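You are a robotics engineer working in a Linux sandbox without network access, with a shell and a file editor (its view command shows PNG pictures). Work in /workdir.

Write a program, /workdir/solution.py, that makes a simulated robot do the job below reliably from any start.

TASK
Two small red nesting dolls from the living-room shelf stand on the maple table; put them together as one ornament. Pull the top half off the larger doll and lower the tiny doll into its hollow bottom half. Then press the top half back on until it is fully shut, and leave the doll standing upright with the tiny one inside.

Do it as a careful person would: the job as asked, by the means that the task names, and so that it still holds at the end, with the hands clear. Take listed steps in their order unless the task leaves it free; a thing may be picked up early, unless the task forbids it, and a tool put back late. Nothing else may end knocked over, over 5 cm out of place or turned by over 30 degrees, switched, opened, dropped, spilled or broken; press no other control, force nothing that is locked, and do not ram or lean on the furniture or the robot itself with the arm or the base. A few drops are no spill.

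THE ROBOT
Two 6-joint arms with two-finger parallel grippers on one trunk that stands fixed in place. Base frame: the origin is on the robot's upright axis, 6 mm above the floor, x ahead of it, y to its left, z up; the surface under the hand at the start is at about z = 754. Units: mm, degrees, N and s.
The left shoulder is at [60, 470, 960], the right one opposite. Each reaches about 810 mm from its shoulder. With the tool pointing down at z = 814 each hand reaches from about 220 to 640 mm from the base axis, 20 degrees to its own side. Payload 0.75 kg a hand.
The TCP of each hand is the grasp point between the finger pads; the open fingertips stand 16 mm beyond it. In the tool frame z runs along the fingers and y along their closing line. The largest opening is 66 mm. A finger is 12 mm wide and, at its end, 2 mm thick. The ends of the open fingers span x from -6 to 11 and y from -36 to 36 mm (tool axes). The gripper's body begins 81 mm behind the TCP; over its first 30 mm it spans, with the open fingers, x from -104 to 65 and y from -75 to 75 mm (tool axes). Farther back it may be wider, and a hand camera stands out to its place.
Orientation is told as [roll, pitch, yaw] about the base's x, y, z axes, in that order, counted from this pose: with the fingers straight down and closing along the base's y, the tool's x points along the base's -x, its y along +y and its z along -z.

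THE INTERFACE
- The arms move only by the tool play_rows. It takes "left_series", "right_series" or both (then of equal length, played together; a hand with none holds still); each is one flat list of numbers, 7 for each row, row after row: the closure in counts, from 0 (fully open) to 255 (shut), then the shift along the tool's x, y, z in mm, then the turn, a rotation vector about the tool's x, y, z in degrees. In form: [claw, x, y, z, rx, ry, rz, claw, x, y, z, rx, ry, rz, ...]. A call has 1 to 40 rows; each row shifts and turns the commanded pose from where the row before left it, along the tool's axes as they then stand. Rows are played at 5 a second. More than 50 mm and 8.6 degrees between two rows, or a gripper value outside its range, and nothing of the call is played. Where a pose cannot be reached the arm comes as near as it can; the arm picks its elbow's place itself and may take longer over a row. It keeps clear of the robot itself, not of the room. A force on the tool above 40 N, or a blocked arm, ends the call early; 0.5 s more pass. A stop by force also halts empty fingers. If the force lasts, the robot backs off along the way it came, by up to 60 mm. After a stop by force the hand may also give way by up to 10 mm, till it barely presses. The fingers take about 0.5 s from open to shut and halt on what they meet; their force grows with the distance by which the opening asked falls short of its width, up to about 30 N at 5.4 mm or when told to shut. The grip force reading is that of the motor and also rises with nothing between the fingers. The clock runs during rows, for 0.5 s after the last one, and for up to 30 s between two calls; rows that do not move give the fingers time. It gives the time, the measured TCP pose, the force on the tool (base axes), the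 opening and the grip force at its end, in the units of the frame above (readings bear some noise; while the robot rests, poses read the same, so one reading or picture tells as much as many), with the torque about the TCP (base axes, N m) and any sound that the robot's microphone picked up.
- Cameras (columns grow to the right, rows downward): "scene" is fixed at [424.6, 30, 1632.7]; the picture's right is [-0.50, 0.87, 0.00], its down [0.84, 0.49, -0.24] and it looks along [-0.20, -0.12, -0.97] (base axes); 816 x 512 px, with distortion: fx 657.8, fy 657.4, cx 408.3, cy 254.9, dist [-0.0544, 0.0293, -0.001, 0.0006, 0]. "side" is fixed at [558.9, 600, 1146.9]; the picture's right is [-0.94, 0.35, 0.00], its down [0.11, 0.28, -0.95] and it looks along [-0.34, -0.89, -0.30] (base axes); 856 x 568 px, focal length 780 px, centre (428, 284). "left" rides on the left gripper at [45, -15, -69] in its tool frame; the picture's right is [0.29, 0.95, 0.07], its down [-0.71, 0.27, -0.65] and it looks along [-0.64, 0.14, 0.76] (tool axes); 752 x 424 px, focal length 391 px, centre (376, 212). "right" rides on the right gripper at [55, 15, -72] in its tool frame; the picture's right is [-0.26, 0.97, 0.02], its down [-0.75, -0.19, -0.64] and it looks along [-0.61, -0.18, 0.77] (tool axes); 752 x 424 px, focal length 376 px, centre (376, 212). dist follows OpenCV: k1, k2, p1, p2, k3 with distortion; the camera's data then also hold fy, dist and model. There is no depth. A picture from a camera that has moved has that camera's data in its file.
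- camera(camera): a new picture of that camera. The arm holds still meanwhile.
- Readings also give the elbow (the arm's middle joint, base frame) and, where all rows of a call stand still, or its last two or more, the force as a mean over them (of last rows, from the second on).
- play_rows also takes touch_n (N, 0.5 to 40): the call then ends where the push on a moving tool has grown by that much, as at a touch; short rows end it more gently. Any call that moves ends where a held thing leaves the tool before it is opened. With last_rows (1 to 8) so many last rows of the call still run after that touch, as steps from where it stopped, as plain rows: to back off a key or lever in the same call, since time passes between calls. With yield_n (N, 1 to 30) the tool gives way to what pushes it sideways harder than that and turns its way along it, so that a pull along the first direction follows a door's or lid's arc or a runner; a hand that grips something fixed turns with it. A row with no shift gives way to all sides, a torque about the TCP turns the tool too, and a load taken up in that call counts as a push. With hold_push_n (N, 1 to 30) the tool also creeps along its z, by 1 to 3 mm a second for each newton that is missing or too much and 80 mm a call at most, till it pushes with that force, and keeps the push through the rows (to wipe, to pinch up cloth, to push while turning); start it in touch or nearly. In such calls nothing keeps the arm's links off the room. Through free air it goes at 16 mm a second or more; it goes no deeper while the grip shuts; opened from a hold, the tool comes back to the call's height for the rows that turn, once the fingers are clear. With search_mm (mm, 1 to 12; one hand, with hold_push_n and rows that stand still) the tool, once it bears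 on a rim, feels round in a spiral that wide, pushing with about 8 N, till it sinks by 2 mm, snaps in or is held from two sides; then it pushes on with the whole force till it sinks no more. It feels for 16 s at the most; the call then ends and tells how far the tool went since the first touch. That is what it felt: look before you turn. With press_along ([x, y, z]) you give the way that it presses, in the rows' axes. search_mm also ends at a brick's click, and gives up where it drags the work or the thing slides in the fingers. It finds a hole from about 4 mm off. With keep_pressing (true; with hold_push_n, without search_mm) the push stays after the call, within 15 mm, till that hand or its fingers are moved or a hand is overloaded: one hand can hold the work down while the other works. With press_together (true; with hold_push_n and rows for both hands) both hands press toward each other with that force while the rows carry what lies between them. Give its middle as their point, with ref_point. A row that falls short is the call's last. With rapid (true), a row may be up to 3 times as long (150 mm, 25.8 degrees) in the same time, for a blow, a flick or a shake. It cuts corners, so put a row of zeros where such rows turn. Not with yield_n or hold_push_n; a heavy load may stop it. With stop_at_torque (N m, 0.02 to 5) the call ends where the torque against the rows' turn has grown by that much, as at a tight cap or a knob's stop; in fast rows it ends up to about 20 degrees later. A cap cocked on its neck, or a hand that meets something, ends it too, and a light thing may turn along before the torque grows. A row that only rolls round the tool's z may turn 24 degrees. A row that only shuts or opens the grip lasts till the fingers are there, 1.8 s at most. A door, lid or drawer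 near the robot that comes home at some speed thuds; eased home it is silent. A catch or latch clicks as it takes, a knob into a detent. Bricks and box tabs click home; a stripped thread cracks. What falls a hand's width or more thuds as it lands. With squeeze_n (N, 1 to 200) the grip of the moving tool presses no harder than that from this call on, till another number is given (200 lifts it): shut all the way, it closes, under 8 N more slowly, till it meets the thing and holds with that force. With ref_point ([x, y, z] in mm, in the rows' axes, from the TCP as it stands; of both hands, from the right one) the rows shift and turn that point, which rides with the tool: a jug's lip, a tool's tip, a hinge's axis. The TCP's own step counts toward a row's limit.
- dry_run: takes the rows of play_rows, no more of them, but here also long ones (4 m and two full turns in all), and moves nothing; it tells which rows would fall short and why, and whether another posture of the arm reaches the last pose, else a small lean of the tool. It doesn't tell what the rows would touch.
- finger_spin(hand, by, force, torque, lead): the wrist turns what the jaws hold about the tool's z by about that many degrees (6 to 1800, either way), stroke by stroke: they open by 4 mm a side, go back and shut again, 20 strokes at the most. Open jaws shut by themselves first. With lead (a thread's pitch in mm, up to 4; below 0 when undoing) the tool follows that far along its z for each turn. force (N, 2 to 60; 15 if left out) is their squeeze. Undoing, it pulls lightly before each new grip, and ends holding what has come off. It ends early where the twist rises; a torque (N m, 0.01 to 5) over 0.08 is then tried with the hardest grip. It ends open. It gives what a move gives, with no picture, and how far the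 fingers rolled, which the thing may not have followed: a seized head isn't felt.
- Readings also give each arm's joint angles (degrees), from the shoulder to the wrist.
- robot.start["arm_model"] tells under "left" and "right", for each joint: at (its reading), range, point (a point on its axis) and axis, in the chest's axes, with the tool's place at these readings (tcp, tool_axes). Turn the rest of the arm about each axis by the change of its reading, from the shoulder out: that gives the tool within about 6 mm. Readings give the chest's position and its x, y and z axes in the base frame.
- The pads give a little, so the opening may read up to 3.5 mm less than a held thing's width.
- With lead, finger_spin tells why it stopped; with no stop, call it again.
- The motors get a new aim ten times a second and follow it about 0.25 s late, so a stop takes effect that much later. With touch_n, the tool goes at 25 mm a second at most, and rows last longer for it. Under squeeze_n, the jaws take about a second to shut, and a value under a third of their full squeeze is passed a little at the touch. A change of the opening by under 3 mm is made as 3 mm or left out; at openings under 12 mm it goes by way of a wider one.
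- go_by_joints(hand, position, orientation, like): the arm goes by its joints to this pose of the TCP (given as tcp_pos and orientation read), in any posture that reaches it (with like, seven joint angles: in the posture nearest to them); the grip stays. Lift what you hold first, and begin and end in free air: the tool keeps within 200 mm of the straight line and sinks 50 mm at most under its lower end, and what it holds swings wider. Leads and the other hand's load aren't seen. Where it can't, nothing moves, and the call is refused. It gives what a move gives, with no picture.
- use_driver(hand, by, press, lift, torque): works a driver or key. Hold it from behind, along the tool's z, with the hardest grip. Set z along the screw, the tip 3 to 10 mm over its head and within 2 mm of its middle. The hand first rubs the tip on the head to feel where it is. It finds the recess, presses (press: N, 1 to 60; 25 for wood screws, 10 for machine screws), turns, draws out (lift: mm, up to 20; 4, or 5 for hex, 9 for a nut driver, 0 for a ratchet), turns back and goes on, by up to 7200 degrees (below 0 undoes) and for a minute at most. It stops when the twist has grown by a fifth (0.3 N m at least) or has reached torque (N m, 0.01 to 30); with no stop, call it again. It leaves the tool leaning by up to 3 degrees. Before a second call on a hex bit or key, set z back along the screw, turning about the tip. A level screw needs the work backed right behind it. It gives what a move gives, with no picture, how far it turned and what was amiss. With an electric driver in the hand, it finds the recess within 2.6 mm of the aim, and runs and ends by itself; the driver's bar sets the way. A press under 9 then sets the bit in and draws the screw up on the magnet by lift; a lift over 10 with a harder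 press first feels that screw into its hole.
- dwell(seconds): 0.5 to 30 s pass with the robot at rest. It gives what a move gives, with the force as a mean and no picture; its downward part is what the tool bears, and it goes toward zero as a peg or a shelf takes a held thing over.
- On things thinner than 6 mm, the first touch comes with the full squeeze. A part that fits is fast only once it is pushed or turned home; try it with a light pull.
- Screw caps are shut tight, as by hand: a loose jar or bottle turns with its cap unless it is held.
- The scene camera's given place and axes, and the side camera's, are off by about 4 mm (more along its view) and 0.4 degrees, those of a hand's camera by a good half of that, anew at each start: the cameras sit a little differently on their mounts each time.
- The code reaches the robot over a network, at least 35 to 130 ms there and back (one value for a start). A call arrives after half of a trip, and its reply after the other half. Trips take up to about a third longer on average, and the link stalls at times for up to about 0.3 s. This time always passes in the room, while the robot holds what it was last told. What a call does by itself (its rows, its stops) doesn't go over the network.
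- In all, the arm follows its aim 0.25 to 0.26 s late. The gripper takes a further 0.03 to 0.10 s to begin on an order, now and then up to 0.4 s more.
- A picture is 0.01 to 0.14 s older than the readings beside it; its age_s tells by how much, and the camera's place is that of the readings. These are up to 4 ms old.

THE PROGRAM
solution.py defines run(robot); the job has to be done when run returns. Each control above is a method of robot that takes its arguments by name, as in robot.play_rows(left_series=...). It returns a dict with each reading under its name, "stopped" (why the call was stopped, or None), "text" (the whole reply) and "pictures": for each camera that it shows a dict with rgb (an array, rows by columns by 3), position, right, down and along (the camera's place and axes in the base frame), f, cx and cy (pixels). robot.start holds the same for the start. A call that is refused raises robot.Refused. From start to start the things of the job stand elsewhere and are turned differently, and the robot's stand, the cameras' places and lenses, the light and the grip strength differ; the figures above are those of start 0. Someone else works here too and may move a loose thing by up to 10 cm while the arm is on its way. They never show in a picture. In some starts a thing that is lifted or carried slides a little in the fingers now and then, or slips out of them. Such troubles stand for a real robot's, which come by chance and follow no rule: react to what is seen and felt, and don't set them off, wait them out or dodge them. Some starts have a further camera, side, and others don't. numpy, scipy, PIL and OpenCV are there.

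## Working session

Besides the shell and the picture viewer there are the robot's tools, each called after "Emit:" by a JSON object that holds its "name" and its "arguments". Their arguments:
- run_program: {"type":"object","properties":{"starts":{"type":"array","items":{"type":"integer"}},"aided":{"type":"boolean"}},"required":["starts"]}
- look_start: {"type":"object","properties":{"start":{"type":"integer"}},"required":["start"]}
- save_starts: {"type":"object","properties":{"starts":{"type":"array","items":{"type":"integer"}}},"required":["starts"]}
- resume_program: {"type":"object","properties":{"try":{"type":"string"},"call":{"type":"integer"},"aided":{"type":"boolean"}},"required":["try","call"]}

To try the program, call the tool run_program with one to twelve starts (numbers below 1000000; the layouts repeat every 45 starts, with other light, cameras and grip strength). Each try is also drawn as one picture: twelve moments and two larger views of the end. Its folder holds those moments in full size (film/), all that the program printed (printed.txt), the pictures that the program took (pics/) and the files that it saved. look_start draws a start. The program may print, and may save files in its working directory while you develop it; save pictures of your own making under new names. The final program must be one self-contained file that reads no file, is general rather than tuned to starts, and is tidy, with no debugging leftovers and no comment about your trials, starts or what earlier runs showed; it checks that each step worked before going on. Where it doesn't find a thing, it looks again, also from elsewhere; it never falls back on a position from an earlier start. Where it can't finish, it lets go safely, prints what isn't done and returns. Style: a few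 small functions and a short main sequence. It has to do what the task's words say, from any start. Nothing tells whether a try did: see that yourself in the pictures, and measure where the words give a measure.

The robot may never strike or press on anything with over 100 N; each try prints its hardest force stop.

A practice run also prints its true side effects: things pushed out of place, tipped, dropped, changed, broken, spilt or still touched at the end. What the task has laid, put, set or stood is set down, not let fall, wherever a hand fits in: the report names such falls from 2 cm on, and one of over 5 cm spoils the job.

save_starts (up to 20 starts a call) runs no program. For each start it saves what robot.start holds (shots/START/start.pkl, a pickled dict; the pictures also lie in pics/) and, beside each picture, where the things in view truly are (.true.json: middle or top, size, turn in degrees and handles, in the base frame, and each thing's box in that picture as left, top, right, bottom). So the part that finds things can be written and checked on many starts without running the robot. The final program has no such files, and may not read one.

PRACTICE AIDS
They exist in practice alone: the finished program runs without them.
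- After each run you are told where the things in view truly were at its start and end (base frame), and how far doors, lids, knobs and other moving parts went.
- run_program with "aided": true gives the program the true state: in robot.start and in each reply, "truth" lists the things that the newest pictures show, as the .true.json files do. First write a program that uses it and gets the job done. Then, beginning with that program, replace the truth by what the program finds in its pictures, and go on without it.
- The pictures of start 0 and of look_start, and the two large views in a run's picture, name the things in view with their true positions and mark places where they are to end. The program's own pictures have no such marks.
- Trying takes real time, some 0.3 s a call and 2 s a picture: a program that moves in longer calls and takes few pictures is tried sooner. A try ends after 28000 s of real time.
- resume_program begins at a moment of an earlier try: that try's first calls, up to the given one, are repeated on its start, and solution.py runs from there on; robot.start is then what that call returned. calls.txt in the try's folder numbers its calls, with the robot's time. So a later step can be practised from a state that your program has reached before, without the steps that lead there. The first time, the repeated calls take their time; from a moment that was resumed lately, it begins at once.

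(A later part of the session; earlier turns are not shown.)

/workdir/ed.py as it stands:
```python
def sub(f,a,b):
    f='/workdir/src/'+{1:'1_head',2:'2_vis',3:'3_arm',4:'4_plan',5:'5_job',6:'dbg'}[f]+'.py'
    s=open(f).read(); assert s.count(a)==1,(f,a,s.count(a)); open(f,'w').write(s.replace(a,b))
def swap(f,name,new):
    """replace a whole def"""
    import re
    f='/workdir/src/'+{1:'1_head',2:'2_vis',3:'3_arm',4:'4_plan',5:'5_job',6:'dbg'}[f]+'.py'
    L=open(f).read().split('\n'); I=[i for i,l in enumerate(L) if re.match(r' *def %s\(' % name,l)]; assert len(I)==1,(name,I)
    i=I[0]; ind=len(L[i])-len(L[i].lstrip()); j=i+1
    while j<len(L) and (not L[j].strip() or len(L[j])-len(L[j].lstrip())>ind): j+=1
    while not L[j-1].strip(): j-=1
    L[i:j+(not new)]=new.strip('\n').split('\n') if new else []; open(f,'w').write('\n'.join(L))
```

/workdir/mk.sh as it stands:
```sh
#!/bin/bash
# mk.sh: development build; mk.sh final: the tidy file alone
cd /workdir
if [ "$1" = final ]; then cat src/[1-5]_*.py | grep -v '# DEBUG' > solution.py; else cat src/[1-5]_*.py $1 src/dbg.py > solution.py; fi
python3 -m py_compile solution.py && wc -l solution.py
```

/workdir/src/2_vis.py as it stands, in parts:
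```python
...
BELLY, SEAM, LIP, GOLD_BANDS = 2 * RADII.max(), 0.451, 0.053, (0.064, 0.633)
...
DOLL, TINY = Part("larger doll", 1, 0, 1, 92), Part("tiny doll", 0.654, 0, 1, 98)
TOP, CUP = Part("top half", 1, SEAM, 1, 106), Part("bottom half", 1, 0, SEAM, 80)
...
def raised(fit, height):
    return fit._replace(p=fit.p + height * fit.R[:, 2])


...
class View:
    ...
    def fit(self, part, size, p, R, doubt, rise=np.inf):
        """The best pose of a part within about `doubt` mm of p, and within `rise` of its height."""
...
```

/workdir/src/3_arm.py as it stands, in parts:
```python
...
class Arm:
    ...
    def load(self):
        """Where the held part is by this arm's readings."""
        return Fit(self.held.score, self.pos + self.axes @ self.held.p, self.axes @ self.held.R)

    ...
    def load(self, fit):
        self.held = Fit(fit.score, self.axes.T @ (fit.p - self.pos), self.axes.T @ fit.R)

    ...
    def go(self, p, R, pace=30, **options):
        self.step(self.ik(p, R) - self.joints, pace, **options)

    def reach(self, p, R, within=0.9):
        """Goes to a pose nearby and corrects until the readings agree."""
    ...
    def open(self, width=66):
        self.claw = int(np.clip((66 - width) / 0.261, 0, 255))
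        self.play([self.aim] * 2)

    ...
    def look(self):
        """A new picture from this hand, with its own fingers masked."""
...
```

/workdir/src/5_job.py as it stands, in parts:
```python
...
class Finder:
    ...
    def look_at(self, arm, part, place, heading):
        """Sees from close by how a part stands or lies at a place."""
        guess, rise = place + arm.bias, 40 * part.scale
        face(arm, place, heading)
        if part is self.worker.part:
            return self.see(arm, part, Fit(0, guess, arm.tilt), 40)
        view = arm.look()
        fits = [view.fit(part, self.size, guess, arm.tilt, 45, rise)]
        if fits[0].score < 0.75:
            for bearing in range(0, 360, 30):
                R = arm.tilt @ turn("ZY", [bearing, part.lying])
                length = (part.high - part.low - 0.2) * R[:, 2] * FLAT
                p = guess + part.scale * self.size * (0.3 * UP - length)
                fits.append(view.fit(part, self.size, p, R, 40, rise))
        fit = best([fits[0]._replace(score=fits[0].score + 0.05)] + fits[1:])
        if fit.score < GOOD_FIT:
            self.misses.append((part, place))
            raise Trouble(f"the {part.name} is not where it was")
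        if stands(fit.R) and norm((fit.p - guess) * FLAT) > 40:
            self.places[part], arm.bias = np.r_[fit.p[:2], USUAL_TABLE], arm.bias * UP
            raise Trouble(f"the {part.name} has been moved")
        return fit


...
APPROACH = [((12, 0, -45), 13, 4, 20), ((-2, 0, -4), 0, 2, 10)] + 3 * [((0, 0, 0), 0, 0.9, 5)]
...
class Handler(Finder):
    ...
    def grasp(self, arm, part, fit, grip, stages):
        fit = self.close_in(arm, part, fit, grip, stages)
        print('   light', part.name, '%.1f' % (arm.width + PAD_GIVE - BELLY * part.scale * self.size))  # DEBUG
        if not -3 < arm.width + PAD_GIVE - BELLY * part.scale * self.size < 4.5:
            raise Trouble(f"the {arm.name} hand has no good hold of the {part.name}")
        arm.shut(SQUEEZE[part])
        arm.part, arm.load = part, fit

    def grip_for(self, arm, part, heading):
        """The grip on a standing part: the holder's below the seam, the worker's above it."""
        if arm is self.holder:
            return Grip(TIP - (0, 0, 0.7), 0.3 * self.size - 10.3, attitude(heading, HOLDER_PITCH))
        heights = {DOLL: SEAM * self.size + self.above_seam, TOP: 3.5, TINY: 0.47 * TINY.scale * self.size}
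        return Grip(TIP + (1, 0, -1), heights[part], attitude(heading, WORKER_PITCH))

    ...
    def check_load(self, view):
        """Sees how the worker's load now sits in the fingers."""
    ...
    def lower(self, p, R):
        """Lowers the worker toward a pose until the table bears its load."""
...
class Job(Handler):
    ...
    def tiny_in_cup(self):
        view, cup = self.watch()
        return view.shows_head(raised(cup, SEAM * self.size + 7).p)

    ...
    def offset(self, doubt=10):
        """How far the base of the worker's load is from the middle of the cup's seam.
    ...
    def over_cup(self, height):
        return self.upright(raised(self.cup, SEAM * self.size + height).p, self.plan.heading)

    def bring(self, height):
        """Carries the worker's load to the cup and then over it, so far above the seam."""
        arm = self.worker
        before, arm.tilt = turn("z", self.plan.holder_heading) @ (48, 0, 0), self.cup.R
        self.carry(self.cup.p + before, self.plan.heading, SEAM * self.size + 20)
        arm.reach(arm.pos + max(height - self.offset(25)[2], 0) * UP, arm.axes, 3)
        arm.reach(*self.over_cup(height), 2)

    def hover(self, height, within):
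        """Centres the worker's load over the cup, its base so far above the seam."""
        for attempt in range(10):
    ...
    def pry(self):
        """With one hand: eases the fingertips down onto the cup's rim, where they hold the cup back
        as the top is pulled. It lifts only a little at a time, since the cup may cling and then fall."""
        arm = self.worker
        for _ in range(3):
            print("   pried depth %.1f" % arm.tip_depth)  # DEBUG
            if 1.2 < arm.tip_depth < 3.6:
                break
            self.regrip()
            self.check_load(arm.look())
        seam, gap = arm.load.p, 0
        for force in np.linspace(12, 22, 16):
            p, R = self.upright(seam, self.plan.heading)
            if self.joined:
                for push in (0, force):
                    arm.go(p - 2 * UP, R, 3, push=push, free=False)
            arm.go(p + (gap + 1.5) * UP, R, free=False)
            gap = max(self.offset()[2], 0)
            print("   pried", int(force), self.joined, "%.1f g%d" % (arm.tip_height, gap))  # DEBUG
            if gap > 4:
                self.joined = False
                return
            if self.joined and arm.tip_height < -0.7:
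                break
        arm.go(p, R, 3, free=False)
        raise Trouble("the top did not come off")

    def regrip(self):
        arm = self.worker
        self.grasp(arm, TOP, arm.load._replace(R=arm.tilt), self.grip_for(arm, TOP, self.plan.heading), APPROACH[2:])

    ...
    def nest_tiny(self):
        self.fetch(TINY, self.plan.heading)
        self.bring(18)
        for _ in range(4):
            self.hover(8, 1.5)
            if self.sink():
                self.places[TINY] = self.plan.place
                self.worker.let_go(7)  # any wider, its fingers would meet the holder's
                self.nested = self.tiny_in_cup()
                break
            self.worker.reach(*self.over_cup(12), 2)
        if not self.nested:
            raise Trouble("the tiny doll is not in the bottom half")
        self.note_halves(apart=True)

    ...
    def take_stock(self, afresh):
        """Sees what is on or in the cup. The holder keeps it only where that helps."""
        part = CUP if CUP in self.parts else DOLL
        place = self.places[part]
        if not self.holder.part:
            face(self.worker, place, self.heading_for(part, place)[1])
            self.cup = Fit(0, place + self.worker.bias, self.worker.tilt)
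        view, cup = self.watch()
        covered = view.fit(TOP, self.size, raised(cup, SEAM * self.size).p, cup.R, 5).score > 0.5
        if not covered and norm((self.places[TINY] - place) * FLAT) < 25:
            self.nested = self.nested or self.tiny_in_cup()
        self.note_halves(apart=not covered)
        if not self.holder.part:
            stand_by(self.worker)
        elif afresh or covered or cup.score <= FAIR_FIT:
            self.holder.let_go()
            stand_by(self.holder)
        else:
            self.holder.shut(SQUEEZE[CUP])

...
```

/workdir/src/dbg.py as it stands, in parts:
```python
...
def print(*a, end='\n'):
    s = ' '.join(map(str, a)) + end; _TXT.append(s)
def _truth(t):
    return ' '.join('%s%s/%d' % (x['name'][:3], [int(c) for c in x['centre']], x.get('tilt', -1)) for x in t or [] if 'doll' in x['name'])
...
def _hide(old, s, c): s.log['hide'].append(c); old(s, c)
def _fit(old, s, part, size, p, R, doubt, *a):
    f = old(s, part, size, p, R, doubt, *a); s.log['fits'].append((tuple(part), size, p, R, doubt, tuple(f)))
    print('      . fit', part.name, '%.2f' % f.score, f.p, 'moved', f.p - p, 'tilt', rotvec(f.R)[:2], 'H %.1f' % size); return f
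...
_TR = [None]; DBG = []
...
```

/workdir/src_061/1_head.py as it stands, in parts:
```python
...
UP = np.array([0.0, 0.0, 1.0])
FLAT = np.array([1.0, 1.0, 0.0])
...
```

```bash
cd /workdir && ./L 74.156 '> press' 34 | cut -c1-170; ./L 74.156 'lifted' | sed 's/ sma\[[^/]*\/[0-9]*//; s/^ H.*W//' | tail -22 | cut -c1-150; ./L 74.123 'HEARD pop' | tail -12 | cut -c1-150
```

```text
 > press 15
 . r 298.0 [517.2 -722.5 809.4] w 31.5 F [-1 1 -2]
 . pic 63 sec[524,-726,777]/0 sma[461,-798,781]/0 top[524,-726,806]/3
 . fit top half 0.86 [519.1 -723.9 788.1] moved [0.1 0.2 -0.2] tilt [-4.1 5.4] H 59.9
 . held [12.6 0.4 17.3] [0.9 0.7] 31.5
 . fit bottom half 0.80 [518.7 -725.0 759.8] moved [0.1 -0.7 0.4] tilt [-2.7 1.1] H 59.9
 H [-0.1 -0.2 1.3] [-1 4] 0.86 0.80 W [-0.1 -0.2 1.3] [-1 4] 0.86 0.80 = [-0.4 -0.2 1.4] sec[524,-726,777]/0 sma[461,-798,781]/0 top[524,-726,806]/3
 . r 299.4 [516.2 -722.2 808.7] w 31.2 F [-2 3 4]
 . pic 64 sec[523,-726,777]/0 sma[461,-798,781]/0 top[523,-726,806]/2
 . fit top half 0.80 [517.0 -723.3 787.1] moved [-1.0 0.2 -0.3] tilt [-3.8 4.9] H 59.9
 . held [13.5 0.7 16.9] [1.1 -0.3] 31.2
 . fit bottom half 0.56 [519.8 -725.2 758.3] moved [1.4 -0.4 -1.4] tilt [-3.1 -1.2] H 59.9
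 H [-2.2 0.4 1.9] [-1 6] 0.80 0.56 W [-2.2 0.4 1.9] [-1 6] 0.80 0.56 = [-2.0 0.3 1.7] sec[523,-726,777]/0 sma[461,-798,781]/0 top[523,-726,806]/2
 . r 300.7 [516.2 -722.6 807.9] w 31.5 F [3 -2 11]
 . pic 65 sec[522,-727,777]/1 sma[461,-798,781]/0 top[523,-726,805]/1
 . fit top half 0.78 [517.1 -723.8 786.4] moved [0.2 -0.0 0.1] tilt [-3.7 4.1] H 59.9
 . held [13.3 0.7 16.9] [1.3 -1.3] 31.5
 . fit bottom half 0.57 [517.4 -725.5 760.0] moved [-0.4 -0.8 1.6] tilt [-3.0 1.9] H 59.9
 H [-1.1 0.4 -0.6] [-1 2] 0.78 0.57 W [-1.1 0.4 -0.6] [-1 2] 0.78 0.57 = [-1.9 0.5 -0.2] sec[522,-727,777]/1 sma[461,-798,781]/0 top[523,-726,805]/1
 . r 302.0 [515.5 -722.8 807.5] w 31.5 F [-3 1 17]
 . pic 66 sec[522,-727,777]/1 sma[461,-798,781]/0 top[522,-726,805]/1
 . fit top half 0.68 [516.9 -724.2 786.3] moved [0.5 -0.2 0.2] tilt [-3.1 3.3] H 59.9
 . held [12.8 0.4 17.1] [1.9 -2.3] 31.5
 . fit bottom half 0.55 [516.7 -725.6 760.2] moved [-1.2 -0.4 0.7] tilt [-2.6 1.9] H 59.9
 H [-0.7 0.2 -1.0] [0 1] 0.68 0.55 W [-0.7 0.2 -1.0] [0 1] 0.68 0.55 = [-1.6 0.4 -0.5] sec[522,-727,777]/1 sma[461,-798,781]/0 top[522,-726,805]/1
 . r 303.3 [515.7 -722.8 807.8] w 31.5 F [2 -3 -2]
 . pic 67 sec[522,-727,777]/0 sma[461,-798,781]/0 top[522,-727,805]/0
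 . fit bottom half 0.42 [517.2 -725.6 760.1] moved [-0.2 -0.1 0.4] tilt [-2.8 1.7] H 59.9
 . r 304.7 [516.8 -724.3 820.4] w 31.5 F [10 -8 -10]
 . r 305.6 [514.7 -721.9 816.5] w 31.5 F [6 -7 -2]
 . pic 68 sec[521,-727,785]/1 sma[461,-798,781]/0 top[521,-726,813]/1
 . fit bottom half 0.32 [513.8 -726.0 773.5] moved [-3.7 -0.4 13.8] tilt [-5.6 5.4] H 59.9
 lifted -0.4 sec[521,-727,785]/1 sma[461,-798,781]/0 top[521,-726,813]/1
 > hover 5.7 0.8
 [-1.0 0.2 -0.6] [0 0] 0.76 0.52 = [-2.5 0.5 0.4] sec[534,-728,815]/1 top[534,-728,843]/1
 [-1.1 0.3 -0.4] [0 1] 0.79 0.52 = [-2.0 0.4 0.3] sec[536,-728,820]/0 top[536,-728,848]/0
 [-0.4 0.2 -0.8] [-1 0] 0.76 0.53 = [-0.9 0.3 -0.2] sec[539,-729,826]/1 top[539,-729,854]/1
 [-0.3 0.2 -0.5] [0 1] 0.77 0.52 = [-1.8 0.4 0.4] sec[540,-728,831]/0 top[540,-728,859]/0
T: top half could not b
 > recover
 survey [543 -743 22] tin [542 -742]
 > set_down [480.8 -648.5 760.0] 0
 > carry [470.7 -642.8 758.5] 0 48
 head -0.00
 > find top half
 survey [481 -651 27] [466 -801 18] tin [465 -800] top [481 -650]
 > take right top half [481.3 -650.9 760.0] 0
 light top half -1.5
 took H 59.9 w 31.5 bias [-7.1 7.5 25.5]
 > bring 24
 > carry [471.8 -718.5 785.5] 0 47.0
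T: her hand sees the to
 > recover
 survey [466 -801 18] [471 -731 27] tin [465 -800]
 > set_down [480.8 -648.5 760.0] 0
 > carry [473.7 -641.0 785.5] 0 48
 survey
 survey [567 -615 16] tin [566 -614]
 survey
 survey [566 -615 17] tin [566 -614]
 survey
 survey [567 -615 17] tin [566 -614]
 survey [610 -707 31] [585 -636 19] tin [584 -635] top [609 -706]
 > take right top half [609.9 -706.6 760.0] 45
 > stand_up top half
 lying 28.8 right 0 42 azimuth 34.2065491109027
T: right camera does no
 > recover
```

```bash
cd /workdir && grep -A14 'def holds_fast' src_061/5_job.py; grep -h 'lifted' runs/0[4-7]*/log.txt | awk '{print $2, $5}' | tr '\n' ';' | cut -c1-1500
```

```text
    def holds_fast(self):
        """Lifts the top a little while the holder watches. Tells whether the cup comes with it."""
        seat, R, cup = self.worker.pos, self.worker.axes, self.holder.load
        self.worker.reach(seat + 7 * UP, R, 1.5)
        seen = self.holder.look().fit(CUP, self.size, raised(cup, 3.5).p, cup.R, 8)
        print("   lifted %.1f %.2f" % (cup.R[:, 2] @ (seen.p - cup.p), seen.score), _truth(_TR[0]))  # DEBUG
        if seen.score < FAIR_FIT or cup.R[:, 2] @ (seen.p - cup.p) < 3.5:
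            return False
        self.lower(seat, R)
        return True

    def open_doll(self):
        self.hold_halves()
        self.pull()
        self.note_halves(apart=True)
6.9 73,;7.6 69,;7.1 1,;8.8 71,;8.5 91,;7.4 -49,;-0.4 777]/0;7.1 785]/0;-0.4 777]/0;-0.4 785]/1;
```

```bash
cd /workdir && cat > e.py <<'EOF'
from ed import *
swap(5,'holds_fast','''
    def holds_fast(self):
        """Lifts the top a little. Tells whether the cup comes with it."""
        seat, R, rest = self.worker.pos, self.worker.axes, self.cup.p
        for lift in (5, 10):
            self.worker.reach(seat + lift * UP, R, 1.5)
            if self.offset()[2] > 2.5:
                return False
        print("   lifted %.1f" % (self.cup.p - rest)[2], _truth(_TR[0]))  # DEBUG
        self.lower(seat, R)
        return (self.cup.p - rest)[2] > 5
''')
sub(5,'''                for push in (0, force):
                    arm.go(p - 2 * UP, R, 3, push=push, free=False)
''','''                arm.go(p, R, 3, push=force, free=False)
''')
sub(5,'''            self.regrip()
            self.check_load(arm.look())
''','''            self.regrip(DOLL)
            self.check_load(arm.look())
''')
EOF
python3 e.py; grep -n 'regrip\|grip_for' src/5_job.py; cat x_deaf.py
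```

```text
179:    def grip_for(self, arm, part, heading):
192:        self.grasp(arm, part, fit, self.grip_for(arm, part, heading), stages)
468:            self.regrip(DOLL)
486:    def regrip(self):
488:        self.grasp(arm, TOP, arm.load._replace(R=arm.tilt), self.grip_for(arm, TOP, self.plan.heading), APPROACH[2:])
502:            self.regrip()

Finder.listen = lambda s, sounds: None
```

```bash
cd /workdir && cat > e.py <<'EOF'
from ed import *
swap(5,'regrip','''
    def regrip(self, height):
        arm = self.worker
        grip = self.grip_for(arm, TOP, self.plan.heading)._replace(height=height)
        self.grasp(arm, TOP, arm.load._replace(R=arm.tilt), grip, APPROACH[2:])
        self.check_load(arm.look())
''')
sub(5,'''            if 1.2 < arm.tip_depth < 3.6:
                break
            self.regrip(DOLL)
            self.check_load(arm.look())
''','''            if not (1.2 < arm.tip_depth < 3.6 and arm.tip_height < 3.8):
                self.regrip(2.5)
''')
sub(5,"self.regrip()","self.regrip(3.5)")
sub(5,"np.linspace(12, 22, 16)","np.linspace(11, 22, 18)")
EOF
python3 e.py; ./mk.sh x_deaf.py; cp -r src src_075
```

```text
1382 solution.py
```

Emit:
{"name": "run_program", "arguments": {"starts": [156,168,116,117], "aided": true}}

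```text
start 156: the program ran to its end; ended at 452 s after 362 calls; force stops 0; side effects: none; picture: runs/075_start156/film.png
truly, at the start (base frame, mm): second smallest nesting doll middle [524.0, -723.0, 777.0], turned 52.0 degrees; smallest nesting doll middle [461.0, -798.0, 781.0], turned 155.0 degrees; niche light switch rocker middle [705.0, 612.0, 1125.0], turned to 7.0 degrees (shut -7.0, open 7.0); poetry book middle [429.0, -1021.0, 795.0], turned 82.0 degrees; travel book middle [429.0, -1021.0, 774.0], turned 94.0 degrees; top of the second smallest nesting doll middle [524.0, -723.0, 805.0], turned 52.0 degrees
truly, at the end (base frame, mm): second smallest nesting doll middle [522.0, -724.0, 777.0], turned 59.0 degrees; smallest nesting doll middle [521.0, -723.0, 785.0], turned 142.0 degrees
truly, parts that move: niche light switch rocker turns from -7 (shut) to 7 (open) degrees: 7 at the start, 7 to 7 on the way, 7 at the end
pop 81.9; Trouble: stopped in row 4 (right hand): the held thing left the tool; Trouble: neither hand sees the tiny doll at the bottom half; Trouble: the tiny doll is not in the bottom half; snap 419.9; Done: the doll stands shut, with the tiny one inside.

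start 168: the program ran to its end; ended at 265 s after 203 calls; force stops 0; side effects: none; picture: runs/075_start168/film.png
truly, at the start (base frame, mm): second smallest nesting doll middle [573.0, -672.0, 778.0], turned 48.0 degrees; smallest nesting doll middle [570.0, -616.0, 782.0], turned 149.0 degrees; top of the second smallest nesting doll middle [573.0, -672.0, 806.0], turned 48.0 degrees
truly, at the end (base frame, mm): second smallest nesting doll middle [575.0, -672.0, 778.0], turned 52.0 degrees; smallest nesting doll middle [573.0, -672.0, 787.0], turned -157.0 degrees
pop 86.9; snap 232.5; Done: the doll stands shut, with the tiny one inside.

start 116: the program ran to its end; ended at 220 s after 189 calls; force stops 0; side effects: none; picture: runs/075_start116/film.png
truly, at the start (base frame, mm): second smallest nesting doll middle [441.0, 52.0, 781.0], turned 101.0 degrees; smallest nesting doll middle [361.0, -56.0, 785.0], turned 129.0 degrees; top of the second smallest nesting doll middle [441.0, 52.0, 805.0], turned 101.0 degrees; tumbler middle [582.0, 333.0, 814.0], turned 37.0 degrees; tea timer middle [681.0, 191.0, 830.0], turned 132.0 degrees; poetry book middle [671.0, -287.0, 801.0], turned 72.0 degrees; travel book middle [672.0, -287.0, 780.0], turned 85.0 degrees
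truly, at the end (base frame, mm): second smallest nesting doll middle [448.0, 52.0, 781.0], turned 95.0 degrees; smallest nesting doll middle [447.0, 52.0, 788.0], turned 125.0 degrees; top of the second smallest nesting doll middle [448.0, 52.0, 805.0], turned 94.0 degrees; tumbler middle [582.0, 333.0, 814.0], turned 37.0 degrees; poetry book middle [671.0, -287.0, 801.0], turned 72.0 degrees; tea timer middle [681.0, 191.0, 830.0], turned 132.0 degrees; travel book middle [672.0, -287.0, 780.0], turned 85.0 degrees
pop 38.1; snap 174.0; Done: the doll stands shut, with the tiny one inside.

start 117: the program ran to its end; ended at 774 s after 456 calls; force stops 3, the hardest at 46 N; side effects: none; picture: runs/075_start117/film.png
truly, at the start (base frame, mm): second smallest nesting doll middle [511.0, 57.0, 782.0], turned 76.0 degrees; smallest nesting doll middle [501.0, -23.0, 786.0], turned 82.0 degrees; top of the second smallest nesting doll middle [511.0, 57.0, 808.0], turned 76.0 degrees; tumbler middle [610.0, 395.0, 815.0], turned 61.0 degrees; tea timer middle [716.0, 226.0, 832.0], turned 94.0 degrees; poetry book middle [656.0, -286.0, 802.0], turned 44.0 degrees; travel book middle [657.0, -286.0, 781.0], turned 57.0 degrees
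truly, at the end (base frame, mm): second smallest nesting doll middle [512.0, 55.0, 782.0], turned 74.0 degrees; smallest nesting doll middle [513.0, -40.0, 778.0], turned 84.0 degrees; top of the second smallest nesting doll middle [456.0, 44.0, 784.0], turned 58.0 degrees; tumbler middle [610.0, 395.0, 815.0], turned 61.0 degrees; poetry book middle [656.0, -286.0, 802.0], turned 44.0 degrees; travel book middle [657.0, -286.0, 781.0], turned 57.0 degrees
) (hand on the other arm); Trouble: the larger doll is not where it was; Trouble: the larger doll is not where it was; Trouble: the left camera does not show the larger doll where it should be; Trouble: the larger doll is not where it was; Trouble: stopped in row 12 (left hand): the force on the tool passed its limit at 46 N (the readings are from after the stop); Not done: the tiny doll is not inside the larger one.
```

```bash
cd /workdir && sed -i 's/\^T:|/^T:|^Trouble|/' P; ./P 75 | sed 's/ - / /g; s/ g0//g'
```

```text
== 075_start116
 p 15; lifted 10.3 sec[447,50,791]/0;
== 075_start117
Trouble: the tiny doll had fallen over;Trouble: stopped in row 4 (left hand): the force on the tool passed its limit at 42 N (the readings are from after the stop) (hand on the other arm); the commanded pose is now the measured one;Trouble: the left camera does not show the larger doll where it should be;Trouble: the left camera does not show the larger doll where it should be;Trouble: stopped in row 9 (left hand): the force on the tool passed its limit at 40 N (the readings are from after the stop) (hand on the other arm); the commanded pose is now the measured one;Trouble: the larger doll is not where it was;Trouble: the larger doll is not where it was;Trouble: the left camera does not show the larger doll where it should be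;Trouble: the larger doll is not where it was;Trouble: stopped in row 12 (left hand): the force on the tool passed its limit at 46 N (the readings are from after the stop); the commanded pose is now the measured one;
== 075_start156
 depth 2.9; depth 1.8; depth 1.8; 11 2.4; 11 2.1; 12 1.5; 12 0.9; 13 0.3; 14 0.2; 14 -0.1 g5;Trouble: stopped in row 4 (right hand): the held thing left the tool; the commanded pose is now the measured one;Trouble: neither hand sees the tiny doll at the bottom half;Trouble: the tiny doll is not in the bottom half; p 15; p 16; lifted 8.4 sec[522,-724,785]/1;
== 075_start168
 depth 3.7; depth 2.0; depth 2.0; 11 2.6; 11 2.1; 12 2.4; 12 2.0; 13 2.1; 14 2.0; 14 1.7; 15 0.6 g5; p 15; lifted 11.6 sec[573,-672,789]/2;
```

```bash
cd /workdir && ./L 75.117 | head -60 | cut -c1-150
```

```text
 > find tiny doll larger doll
 survey [502 -21 16] [514 61 24] tin [501 -20] lar [514 60]
 plan 2.0 right [514.3 60.7 760.0] 50 -100
 > take right larger doll [514.3 60.7 760.0] 50
 caliper right 29.8 H 53.3
 caliper right 29.8 H 53.3
 light larger doll -0.4
 HEARD pop 40.9
 took H 53.3 w 28.8 bias [-4.9 -2.1 12.5]
 > take left larger doll [514.3 60.7 760.0] -100
 light larger doll 0.6
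 took H 53.3 w 29.8 bias [4.0 -2.2 13.8]
 > pull
 H [1.0 0.7 11.0] [0 0] 0.75 0.72 W [1.4 0.9 10.9] [-1 0] 0.85 0.61 = [0.9 0.5 11.1] sec[512,55,783]/2 sma[580,-42,778]/98 top[514,56,819]/1
 survey [574 -37 14] tin [574 -36]
 > set_down [424.3 60.7 760.0] 30
 > carry [419.5 58.6 772.5] 30 48
 > find tiny doll
 survey [424 60 22] [570 -35 16] top [423 60] tin [570 -35]
 > take right tiny doll [570.2 -35.3 760.0] 20
 > stand_up tiny doll
 lying 16.8 left 160 42 azimuth 152.6319520788577
 light tiny doll -1.0
Trouble: the tiny doll had fallen over
 > recover
 > find tiny doll larger doll
 survey [424 60 22] [504 -35 15] tin [504 -34] lar [423 60]
 plan 1.2 right [423.8 60.0 760.0] 80 -70
 > take right larger doll [423.8 60.0 760.0] 80
 light larger doll -1.0
 took H 53.3 w 28.2 bias [1.9 1.9 -11.7]
 > take left larger doll [423.8 60.0 760.0] -70
Trouble: stopped in row 4 (left hand): the force on the tool passed its limit at 42 N (the readings are from after the stop) (hand on the other arm); 
 > recover
 > find tiny doll larger doll
 survey [434 55 22] [504 -35 15] tin [504 -34] lar [434 55]
 plan 1.6 right [434.5 55.2 760.0] 30 -120
 > take right larger doll [434.5 55.2 760.0] 30
 light larger doll -1.0
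 took H 53.3 w 28.2 bias [-3.0 2.9 -15.2]
 > take left larger doll [434.5 55.2 760.0] -120
Trouble: the left camera does not show the larger doll where it should be
 > recover
 > find tiny doll larger doll
 survey [436 57 22] [504 -35 15] tin [503 -34] lar [435 56]
 plan 1.6 right [435.6 56.5 760.0] 30 -120
 > take right larger doll [435.6 56.5 760.0] 30
 light larger doll -1.6
 took H 53.3 w 27.5 bias [-2.4 2.8 -14.9]
 > take left larger doll [435.6 56.5 760.0] -120
Trouble: the left camera does not show the larger doll where it should be
 > recover
 > find tiny doll larger doll
 survey [439 57 22] [504 -35 15] tin [504 -34] lar [438 56]
 plan 2.7 right [438.5 56.5 760.0] 65 -85
 > take right larger doll [438.5 56.5 760.0] 65
 light larger doll -0.7
 took H 53.3 w 28.5 bias [2.5 0.4 -13.0]
 > take left larger doll [438.5 56.5 760.0] -85
Trouble: stopped in row 9 (left hand): the force on the tool passed its limit at 40 N (the readings are from after the stop) (hand on the other arm); 
```

```bash
cd /workdir && ./L 75.117 'fallen over' 40 | grep -v ' \. [lr] ' | head -12 | cut -c1-170
```

```text
Trouble: the tiny doll had fallen over
 > recover
 . pic 28 sec[512,55,782]/0 sma[513,-40,778]/98 top[423,58,784]/0
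 . pic 29 sec[512,55,782]/0 sma[513,-40,778]/98 top[423,58,784]/0
 . fit bottom half 0.82 [514.7 50.0 773.0] moved [-3.7 -8.4 -0.8] tilt [-2.0 0.1] H 53.3
 . fit top half 0.52 [515.0 49.6 785.3] moved [0.3 -1.3 -11.7] tilt [-0.3 0.6] H 53.3
 > find tiny doll larger doll
 . pic 30 sec[512,55,782]/0 sma[513,-40,778]/98 top[423,58,784]/0
 survey [424 60 22] [504 -35 15] tin [504 -34] lar [423 60]
 plan 1.2 right [423.8 60.0 760.0] 80 -70
 > take right larger doll [423.8 60.0 760.0] 80
 . pic 31 sec[512,55,782]/0 sma[513,-40,778]/98 top[423,58,784]/0
```

```bash
cd /workdir && cat > t_b.py <<'EOF'
import re,glob,numpy as np
D=[];F=[]
for f in sorted(glob.glob('runs/0[4-7]*/log.txt')):
    last={};arm=None
    for l in open(f):
        m=re.match(r' > take (\w+) (\w+)',l)
        if m: arm,part=m.groups()
        m=re.match(r'   took .* bias \[(.*)\]',l)
        if m:
            b=np.array(m.group(1).split(),float)
            if arm in last: D.append((b[2]-last[arm][2],np.linalg.norm((b-last[arm])[:2]),f[5:17],part))
            else: F.append(b)
            last[arm]=b
d=np.array([x[:2] for x in D]); print(len(d),np.percentile(abs(d),[50,90,95,99],axis=0).round(1).T)
print([(round(x[0]),x[2],x[3]) for x in D if abs(x[0])>9])
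F=np.array(F); print(F.min(0),F.max(0),F.std(0))
EOF
python3 t_b.py
```

```text
347 [[ 0.6  3.9  5.2 18.6]
 [ 4.  11.4 13.  22.1]]
[(-28, '047_start33/', 'larger'), (-10, '053_start27/', 'tiny'), (-10, '054_start37/', 'tiny'), (-10, '058_start91/', 'top'), (-12, '061_start108', 'tiny'), (10, '061_start108', 'top'), (30, '069_start123', 'top'), (27, '074_start156', 'top'), (-24, '075_start117', 'larger')]
[-25.5 -21.6 -12.7] [21.4 22.6 15.6] [8.59742153 7.15009415 5.29917205]
```

```bash
cd /workdir && cat > e.py <<'EOF'
from ed import *
sub(5,"guess, rise = place + arm.bias, 40 * part.scale","guess, rise = place + arm.bias, 18 if arm.bias.any() else 40 * part.scale")
sub(5,'''        covered = view.fit(TOP, self.size, raised(cup, SEAM * self.size).p, cup.R, 5).score > 0.5
        if not covered and norm((self.places[TINY] - place) * FLAT) < 25:
''','''        here = {what for what in self.parts if norm((self.places[what] - place) * FLAT) < 25}
        top = view.fit(TOP, self.size, raised(cup, SEAM * self.size + 1).p, cup.R, 5, rise=6)
        covered = top.score > 0.5 and bool(here & {TOP, DOLL})
        if not covered and TINY in here:
''')
sub(5,"self.nested = self.nested or self.tiny_in_cup()","self.nested = self.tiny_in_cup()")
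sub(5,'''        arm.reach(*self.over_cup(height), 2)

''','''        arm.reach(*self.over_cup(height), 2)
        self.places[arm.part] = self.plan.place

''')
sub(5,'''                self.places[TINY] = self.plan.place
''','')
EOF
python3 e.py; ./mk.sh
```

```text
1382 solution.py
```

Emit:
{"name": "run_program", "arguments": {"starts": [117,114,103,39,118,119,120,121,122,124], "aided": true}}

```text
start 117: the program ran to its end; ended at 207 s after 178 calls; force stops 0; side effects: none; picture: runs/076_start117/film.png
truly, at the start (base frame, mm): second smallest nesting doll middle [511.0, 57.0, 782.0], turned 76.0 degrees; smallest nesting doll middle [501.0, -23.0, 786.0], turned 82.0 degrees; top of the second smallest nesting doll middle [511.0, 57.0, 808.0], turned 76.0 degrees; tumbler middle [610.0, 395.0, 815.0], turned 61.0 degrees; tea timer middle [716.0, 226.0, 832.0], turned 94.0 degrees; poetry book middle [656.0, -286.0, 802.0], turned 44.0 degrees; travel book middle [657.0, -286.0, 781.0], turned 57.0 degrees
truly, at the end (base frame, mm): second smallest nesting doll middle [509.0, 57.0, 782.0], turned 75.0 degrees; smallest nesting doll middle [509.0, 57.0, 790.0], turned 112.0 degrees; top of the second smallest nesting doll middle [509.0, 57.0, 808.0], turned 78.0 degrees; tumbler middle [610.0, 395.0, 815.0], turned 61.0 degrees; poetry book middle [656.0, -286.0, 802.0], turned 44.0 degrees; travel book middle [657.0, -286.0, 781.0], turned 57.0 degrees
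pop 56.7; snap 177.4; Done: the doll stands shut, with the tiny one inside.

start 114: the program ran to its end; ended at 227 s after 199 calls; force stops 0; side effects: none; picture: runs/076_start114/film.png
truly, at the start (base frame, mm): second smallest nesting doll middle [429.0, 97.0, 779.0], turned 108.0 degrees; smallest nesting doll middle [506.0, 25.0, 784.0], turned 137.0 degrees; top of the second smallest nesting doll middle [429.0, 97.0, 807.0], turned 108.0 degrees; poetry book middle [606.0, -179.0, 798.0], turned 71.0 degrees; travel book middle [606.0, -179.0, 777.0], turned 84.0 degrees; tea timer middle [651.0, 234.0, 827.0], turned 145.0 degrees
truly, at the end (base frame, mm): second smallest nesting doll middle [430.0, 97.0, 779.0], turned 107.0 degrees; smallest nesting doll middle [431.0, 96.0, 788.0], turned 138.0 degrees; top of the second smallest nesting doll middle [430.0, 97.0, 807.0], turned 104.0 degrees; tumbler middle [554.0, 471.0, 811.0], turned 86.0 degrees; poetry book middle [606.0, -179.0, 798.0], turned 71.0 degrees; travel book middle [606.0, -179.0, 777.0], turned 84.0 degrees; tea timer middle [651.0, 234.0, 827.0], turned 145.0 degrees; mug middle [557.0, 570.0, 812.0], turned -148.0 degrees
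pop 66.0; snap 196.1; Done: the doll stands shut, with the tiny one inside.

start 103: the program ran to its end; ended at 232 s after 202 calls; force stops 0; side effects: none; picture: runs/076_start103/film.png
truly, at the start (base frame, mm): second smallest nesting doll middle [444.0, 98.0, 782.0], turned 77.0 degrees; smallest nesting doll middle [539.0, 112.0, 786.0], turned 110.0 degrees; top of the second smallest nesting doll middle [444.0, 98.0, 809.0], turned 77.0 degrees; tumbler middle [541.0, 404.0, 813.0], turned 102.0 degrees; poetry book middle [583.0, -210.0, 800.0], turned 117.0 degrees; travel book middle [583.0, -210.0, 779.0], turned 130.0 degrees; tea timer middle [726.0, 354.0, 829.0], turned 94.0 degrees
truly, at the end (base frame, mm): second smallest nesting doll middle [443.0, 102.0, 782.0], turned 84.0 degrees; smallest nesting doll middle [443.0, 101.0, 790.0], turned 134.0 degrees; top of the second smallest nesting doll middle [443.0, 102.0, 809.0], turned 81.0 degrees; tumbler middle [541.0, 404.0, 813.0], turned 102.0 degrees; poetry book middle [583.0, -210.0, 800.0], turned 117.0 degrees; travel book middle [583.0, -210.0, 779.0], turned 130.0 degrees
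pop 76.8; snap 201.9; Done: the doll stands shut, with the tiny one inside.

start 39: the program ran to its end; ended at 237 s after 194 calls; force stops 0; side effects: none; picture: runs/076_start39/film.png
truly, at the start (base frame, mm): second smallest nesting doll middle [423.0, 1.0, 775.0], turned 106.0 degrees; smallest nesting doll middle [380.0, 9.0, 780.0], turned 28.0 degrees; top of the second smallest nesting doll middle [423.0, 1.0, 802.0], turned 106.0 degrees; tumbler middle [551.0, 258.0, 807.0], turned 97.0 degrees; poetry book middle [582.0, -264.0, 794.0], turned 99.0 degrees; travel book middle [582.0, -264.0, 773.0], turned 112.0 degrees; tea timer middle [675.0, 108.0, 824.0], turned 139.0 degrees
truly, at the end (base frame, mm): second smallest nesting doll middle [435.0, 3.0, 775.0], turned 101.0 degrees; smallest nesting doll middle [435.0, 2.0, 784.0], turned 34.0 degrees; tumbler middle [551.0, 258.0, 807.0], turned 97.0 degrees; poetry book middle [582.0, -264.0, 794.0], turned 99.0 degrees; travel book middle [582.0, -264.0, 773.0], turned 112.0 degrees; top of the second smallest nesting doll middle [435.0, 3.0, 802.0], turned 97.0 degrees; mug middle [586.0, 426.0, 809.0], turned -149.0 degrees; mug middle [573.0, 568.0, 809.0], turned -167.0 degrees; tea timer middle [675.0, 108.0, 824.0], turned 139.0 degrees
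pop 63.6; snap 189.3; Done: the doll stands shut, with the tiny one inside.

start 118: the program ran to its end; ended at 242 s after 202 calls; force stops 0; side effects: none; picture: runs/076_start118/film.png
truly, at the start (base frame, mm): second smallest nesting doll middle [411.0, 109.0, 780.0], turned 86.0 degrees; smallest nesting doll middle [307.0, 21.0, 784.0], turned -24.0 degrees; top of the second smallest nesting doll middle [411.0, 109.0, 807.0], turned 86.0 degrees; poetry book middle [566.0, -214.0, 799.0], turned 90.0 degrees; travel book middle [567.0, -213.0, 778.0], turned 103.0 degrees; tea timer middle [658.0, 298.0, 828.0], turned 83.0 degrees; tumbler middle [550.0, 468.0, 812.0], turned 43.0 degrees
truly, at the end (base frame, mm): second smallest nesting doll middle [407.0, 106.0, 780.0], turned 84.0 degrees; smallest nesting doll middle [408.0, 105.0, 788.0], turned -39.0 degrees; top of the second smallest nesting doll middle [407.0, 106.0, 807.0], turned 83.0 degrees; poetry book middle [566.0, -214.0, 799.0], turned 90.0 degrees; travel book middle [567.0, -213.0, 778.0], turned 103.0 degrees; tumbler middle [550.0, 468.0, 812.0], turned 43.0 degrees; tea timer middle [658.0, 298.0, 828.0], turned 83.0 degrees; napkin middle [605.0, -473.0, 768.0], its own corners [[716.0, -563.0, 766.0], [716.0, -557.0, 768.0], [709.0, -560.0, 769.0], [706.0, -563.0, 770.0]], 26% lying open; mug middle [564.0, 571.0, 813.0], turned -174.0 degrees
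pop 63.7; snap 208.2; Done: the doll stands shut, with the tiny one inside.

start 119: the program ran to its end; ended at 244 s after 194 calls; force stops 0; side effects: nesting doll is still touched; picture: runs/076_start119/film.png
truly, at the start (base frame, mm): second smallest nesting doll middle [446.0, -14.0, 769.0], turned 68.0 degrees; smallest nesting doll middle [372.0, -61.0, 773.0], turned 170.0 degrees; top of the second smallest nesting doll middle [446.0, -14.0, 795.0], turned 68.0 degrees; poetry book middle [586.0, -360.0, 789.0], turned 90.0 degrees; travel book middle [586.0, -360.0, 768.0], turned 102.0 degrees
truly, at the end (base frame, mm): second smallest nesting doll middle [449.0, -17.0, 770.0], turned 61.0 degrees; smallest nesting doll middle [451.0, -15.0, 778.0], turned -175.0 degrees; top of the second smallest nesting doll middle [525.0, -57.0, 771.0], turned 66.0 degrees; tea timer middle [720.0, 131.0, 819.0], turned 85.0 degrees; poetry book middle [586.0, -360.0, 789.0], turned 90.0 degrees; travel book middle [586.0, -360.0, 768.0], turned 102.0 degrees; tumbler middle [648.0, 311.0, 802.0], turned 114.0 degrees; teaspoon middle [729.0, 312.0, 763.0], turned 105.0 degrees; wooden tray middle [886.0, -94.0, 787.0], turned 85.0 degrees
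BUG Traceback (most recent call last):;   File "solution.py", line 1311, in run;   File "solution.py", line 1341, in <lambda>;   File "solution.py", line 1361, in fn;   File "solution.py", line 1303, in recover;   File "solution.py", line 1273, in take_stock;   File "solution.py", line 1341, in <lambda>; TypeError: _fit() got an unexpected keyword argument 'rise'; Not done: the tiny doll is not inside the larger one.

start 120: the program ran to its end; ended at 224 s after 174 calls; force stops 0; side effects: none; picture: runs/076_start120/film.png
truly, at the start (base frame, mm): second smallest nesting doll middle [431.0, 115.0, 783.0], turned 94.0 degrees; smallest nesting doll middle [520.0, -22.0, 788.0], turned 131.0 degrees; top of the second smallest nesting doll middle [431.0, 115.0, 811.0], turned 94.0 degrees; poetry book middle [591.0, -218.0, 802.0], turned 99.0 degrees; travel book middle [591.0, -218.0, 781.0], turned 112.0 degrees; tea timer middle [639.0, 293.0, 831.0], turned 89.0 degrees; tumbler middle [538.0, 508.0, 815.0], turned 124.0 degrees
truly, at the end (base frame, mm): second smallest nesting doll middle [435.0, 112.0, 783.0], turned 90.0 degrees; smallest nesting doll middle [435.0, 114.0, 792.0], turned 143.0 degrees; top of the second smallest nesting doll middle [435.0, 112.0, 811.0], turned 94.0 degrees; poetry book middle [591.0, -218.0, 802.0], turned 99.0 degrees; travel book middle [591.0, -218.0, 781.0], turned 112.0 degrees; tea timer middle [639.0, 293.0, 831.0], turned 89.0 degrees; tumbler middle [538.0, 508.0, 815.0], turned 124.0 degrees
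pop 62.9; snap 190.2; Done: the doll stands shut, with the tiny one inside.

start 121: the program ran to its end; ended at 227 s after 188 calls; force stops 0; side effects: none; picture: runs/076_start121/film.png
truly, at the start (base frame, mm): second smallest nesting doll middle [468.0, 148.0, 771.0], turned 110.0 degrees; smallest nesting doll middle [591.0, 130.0, 775.0], turned 160.0 degrees; top of the second smallest nesting doll middle [468.0, 148.0, 798.0], turned 110.0 degrees; tumbler middle [588.0, 499.0, 802.0], turned 75.0 degrees; tea timer middle [670.0, 321.0, 819.0], turned 52.0 degrees; poetry book middle [651.0, -149.0, 789.0], turned 49.0 degrees; travel book middle [651.0, -149.0, 768.0], turned 62.0 degrees
truly, at the end (base frame, mm): second smallest nesting doll middle [472.0, 149.0, 771.0], turned 133.0 degrees; smallest nesting doll middle [475.0, 149.0, 779.0], turned 160.0 degrees; top of the second smallest nesting doll middle [472.0, 149.0, 798.0], turned 109.0 degrees; tea timer middle [670.0, 321.0, 819.0], turned 52.0 degrees; tumbler middle [588.0, 499.0, 802.0], turned 75.0 degrees; poetry book middle [651.0, -149.0, 789.0], turned 49.0 degrees; travel book middle [651.0, -149.0, 768.0], turned 62.0 degrees
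pop 70.1; snap 192.8; Done: the doll stands shut, with the tiny one inside.

start 122: the program ran to its end; ended at 214 s after 181 calls; force stops 0; side effects: none; picture: runs/076_start122/film.png
truly, at the start (base frame, mm): second smallest nesting doll middle [420.0, -3.0, 770.0], turned 90.0 degrees; smallest nesting doll middle [369.0, -112.0, 774.0], turned 141.0 degrees; top of the second smallest nesting doll middle [420.0, -3.0, 794.0], turned 90.0 degrees; tumbler middle [548.0, 288.0, 803.0], turned 38.0 degrees
truly, at the end (base frame, mm): second smallest nesting doll middle [419.0, -9.0, 770.0], turned 98.0 degrees; smallest nesting doll middle [421.0, -10.0, 778.0], turned 161.0 degrees; tumbler middle [548.0, 288.0, 803.0], turned 38.0 degrees; top of the second smallest nesting doll middle [419.0, -9.0, 794.0], turned 99.0 degrees; mug middle [595.0, 426.0, 805.0], turned -157.0 degrees; tea timer middle [650.0, 196.0, 820.0], turned 126.0 degrees; poetry book middle [653.0, -300.0, 790.0], turned 38.0 degrees; travel book middle [653.0, -300.0, 769.0], turned 51.0 degrees
pop 68.2; snap 182.2; Done: the doll stands shut, with the tiny one inside.

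start 124: the program ran to its end; ended at 233 s after 194 calls; force stops 0; side effects: none; picture: runs/076_start124/film.png
truly, at the start (base frame, mm): second smallest nesting doll middle [439.0, 12.0, 770.0], turned 72.0 degrees; smallest nesting doll middle [432.0, -65.0, 774.0], turned 31.0 degrees; top of the second smallest nesting doll middle [439.0, 12.0, 795.0], turned 72.0 degrees; tea timer middle [689.0, 174.0, 819.0], turned 79.0 degrees; tumbler middle [628.0, 298.0, 802.0], turned 84.0 degrees
truly, at the end (base frame, mm): second smallest nesting doll middle [437.0, 14.0, 770.0], turned 75.0 degrees; smallest nesting doll middle [436.0, 14.0, 777.0], turned 57.0 degrees; top of the second smallest nesting doll middle [437.0, 14.0, 795.0], turned 76.0 degrees; poetry book middle [602.0, -333.0, 789.0], turned 71.0 degrees; travel book middle [602.0, -333.0, 768.0], turned 83.0 degrees; tumbler middle [628.0, 298.0, 802.0], turned 84.0 degrees; tea timer middle [689.0, 174.0, 819.0], turned 79.0 degrees
pop 66.5; Done: the doll stands shut, with the tiny one inside.
```

```bash
cd /workdir && python3 - <<'EOF'
from ed import *
sub(6,"def _fit(old, s, part, size, p, R, doubt, *a):","def _fit(old, s, part, size, p, R, doubt, *a, **k):")
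sub(6,"old(s, part, size, p, R, doubt, *a);","old(s, part, size, p, R, doubt, *a, **k);")
EOF
./L 76.119 | grep -B16 -m1 Trouble | cut -c1-160; grep -h ' head ' runs/0[5-7]*/log.txt | awk '{print $2}' | sort -n | tr '\n' ' '
```

```text
 H [3.1 0.4 5.2] [-2 2] 0.32 0.58 W [0.5 1.3 11.7] [-1 0] 0.90 0.66 = [1.0 2.3 11.3] sec[449,-16,770]/2 sma[372,-61,773]/0 top[450,-15,807]/1
 survey [372 -69 16] tin [371 -68]
 > set_down [528.9 -65.3 760.0] 75
 > carry [528.0 -59.4 759.7] 75 48
 > find tiny doll
 survey [519 -66 24] [372 -69 16] top [518 -66] tin [371 -68]
 > take right tiny doll [371.7 -68.6 760.0] 75
 light tiny doll -0.7
 took H 53.1 w 17.9 bias [7.1 9.2 1.3]
 > bring 18
 > carry [464.4 -63.3 759.6] 75 44.0
 H [10.4 -51.7 16.0] [-1 1] 0.82 0.58 W [10.1 -51.2 17.1] [2 0] 0.88 0.86 = [10.2 -50.4 16.3] sec[449,-16,770]/2 sma[461,-65,813]/3 top[525,-57,771]/0
 > hover 8 1.5
 H [0.2 -0.2 20.4] [-1 -1] 0.64 0.56 W [-0.8 -0.5 21.8] [1 0] 0.83 0.64 = [-0.2 0.8 20.5] sec[449,-16,770]/2 sma[450,-14,817]/1 top[525,-57,771]/0
 H [-1.3 0.9 6.7] [0 -1] 0.74 0.62 W [-1.6 2.3 6.9] [0 0] 0.77 0.83 = [-1.6 2.2 6.8] sec[449,-16,770]/2 sma[449,-14,804]/1 top[525,-57,771]/0
 H [0.0 -3.0 7.2] [1 -3] 0.75 0.60 W [-0.6 -0.4 7.9] [0 -2] 0.77 0.80 = [-0.7 -0.5 7.5] sec[449,-16,770]/2 sma[449,-17,805]/1 top[525,-57,771]/0
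Trouble: stopped in row 7 (right hand): the held thing left the tool; the commanded pose is now the measured one
-0.00 0.00 0.14 0.14 0.14 0.14 0.15 0.16 0.16 0.16 0.16 0.17 0.17 0.17 0.17 0.18 0.18 0.18 0.19 0.19 0.20 0.20 0.20 0.20 0.20 0.21 0.21 0.21 0.21 0.21 0.22 0.22 0.22 0.22 0.22 0.22 0.23 0.23 0.23 0.24 0.24 0.24 0.24 0.25 0.26 0.26 0.26 0.26 0.27 0.28 0.28 0.29 0.29 0.29 0.29 0.29 0.30 0.30 0.30 0.30 0.30 0.31 0.31 0.32 0.34 0.34 0.36 0.37 0.37 0.40 0.43 
```

```bash
cd /workdir && ./mk.sh
```

```text
1382 solution.py
```

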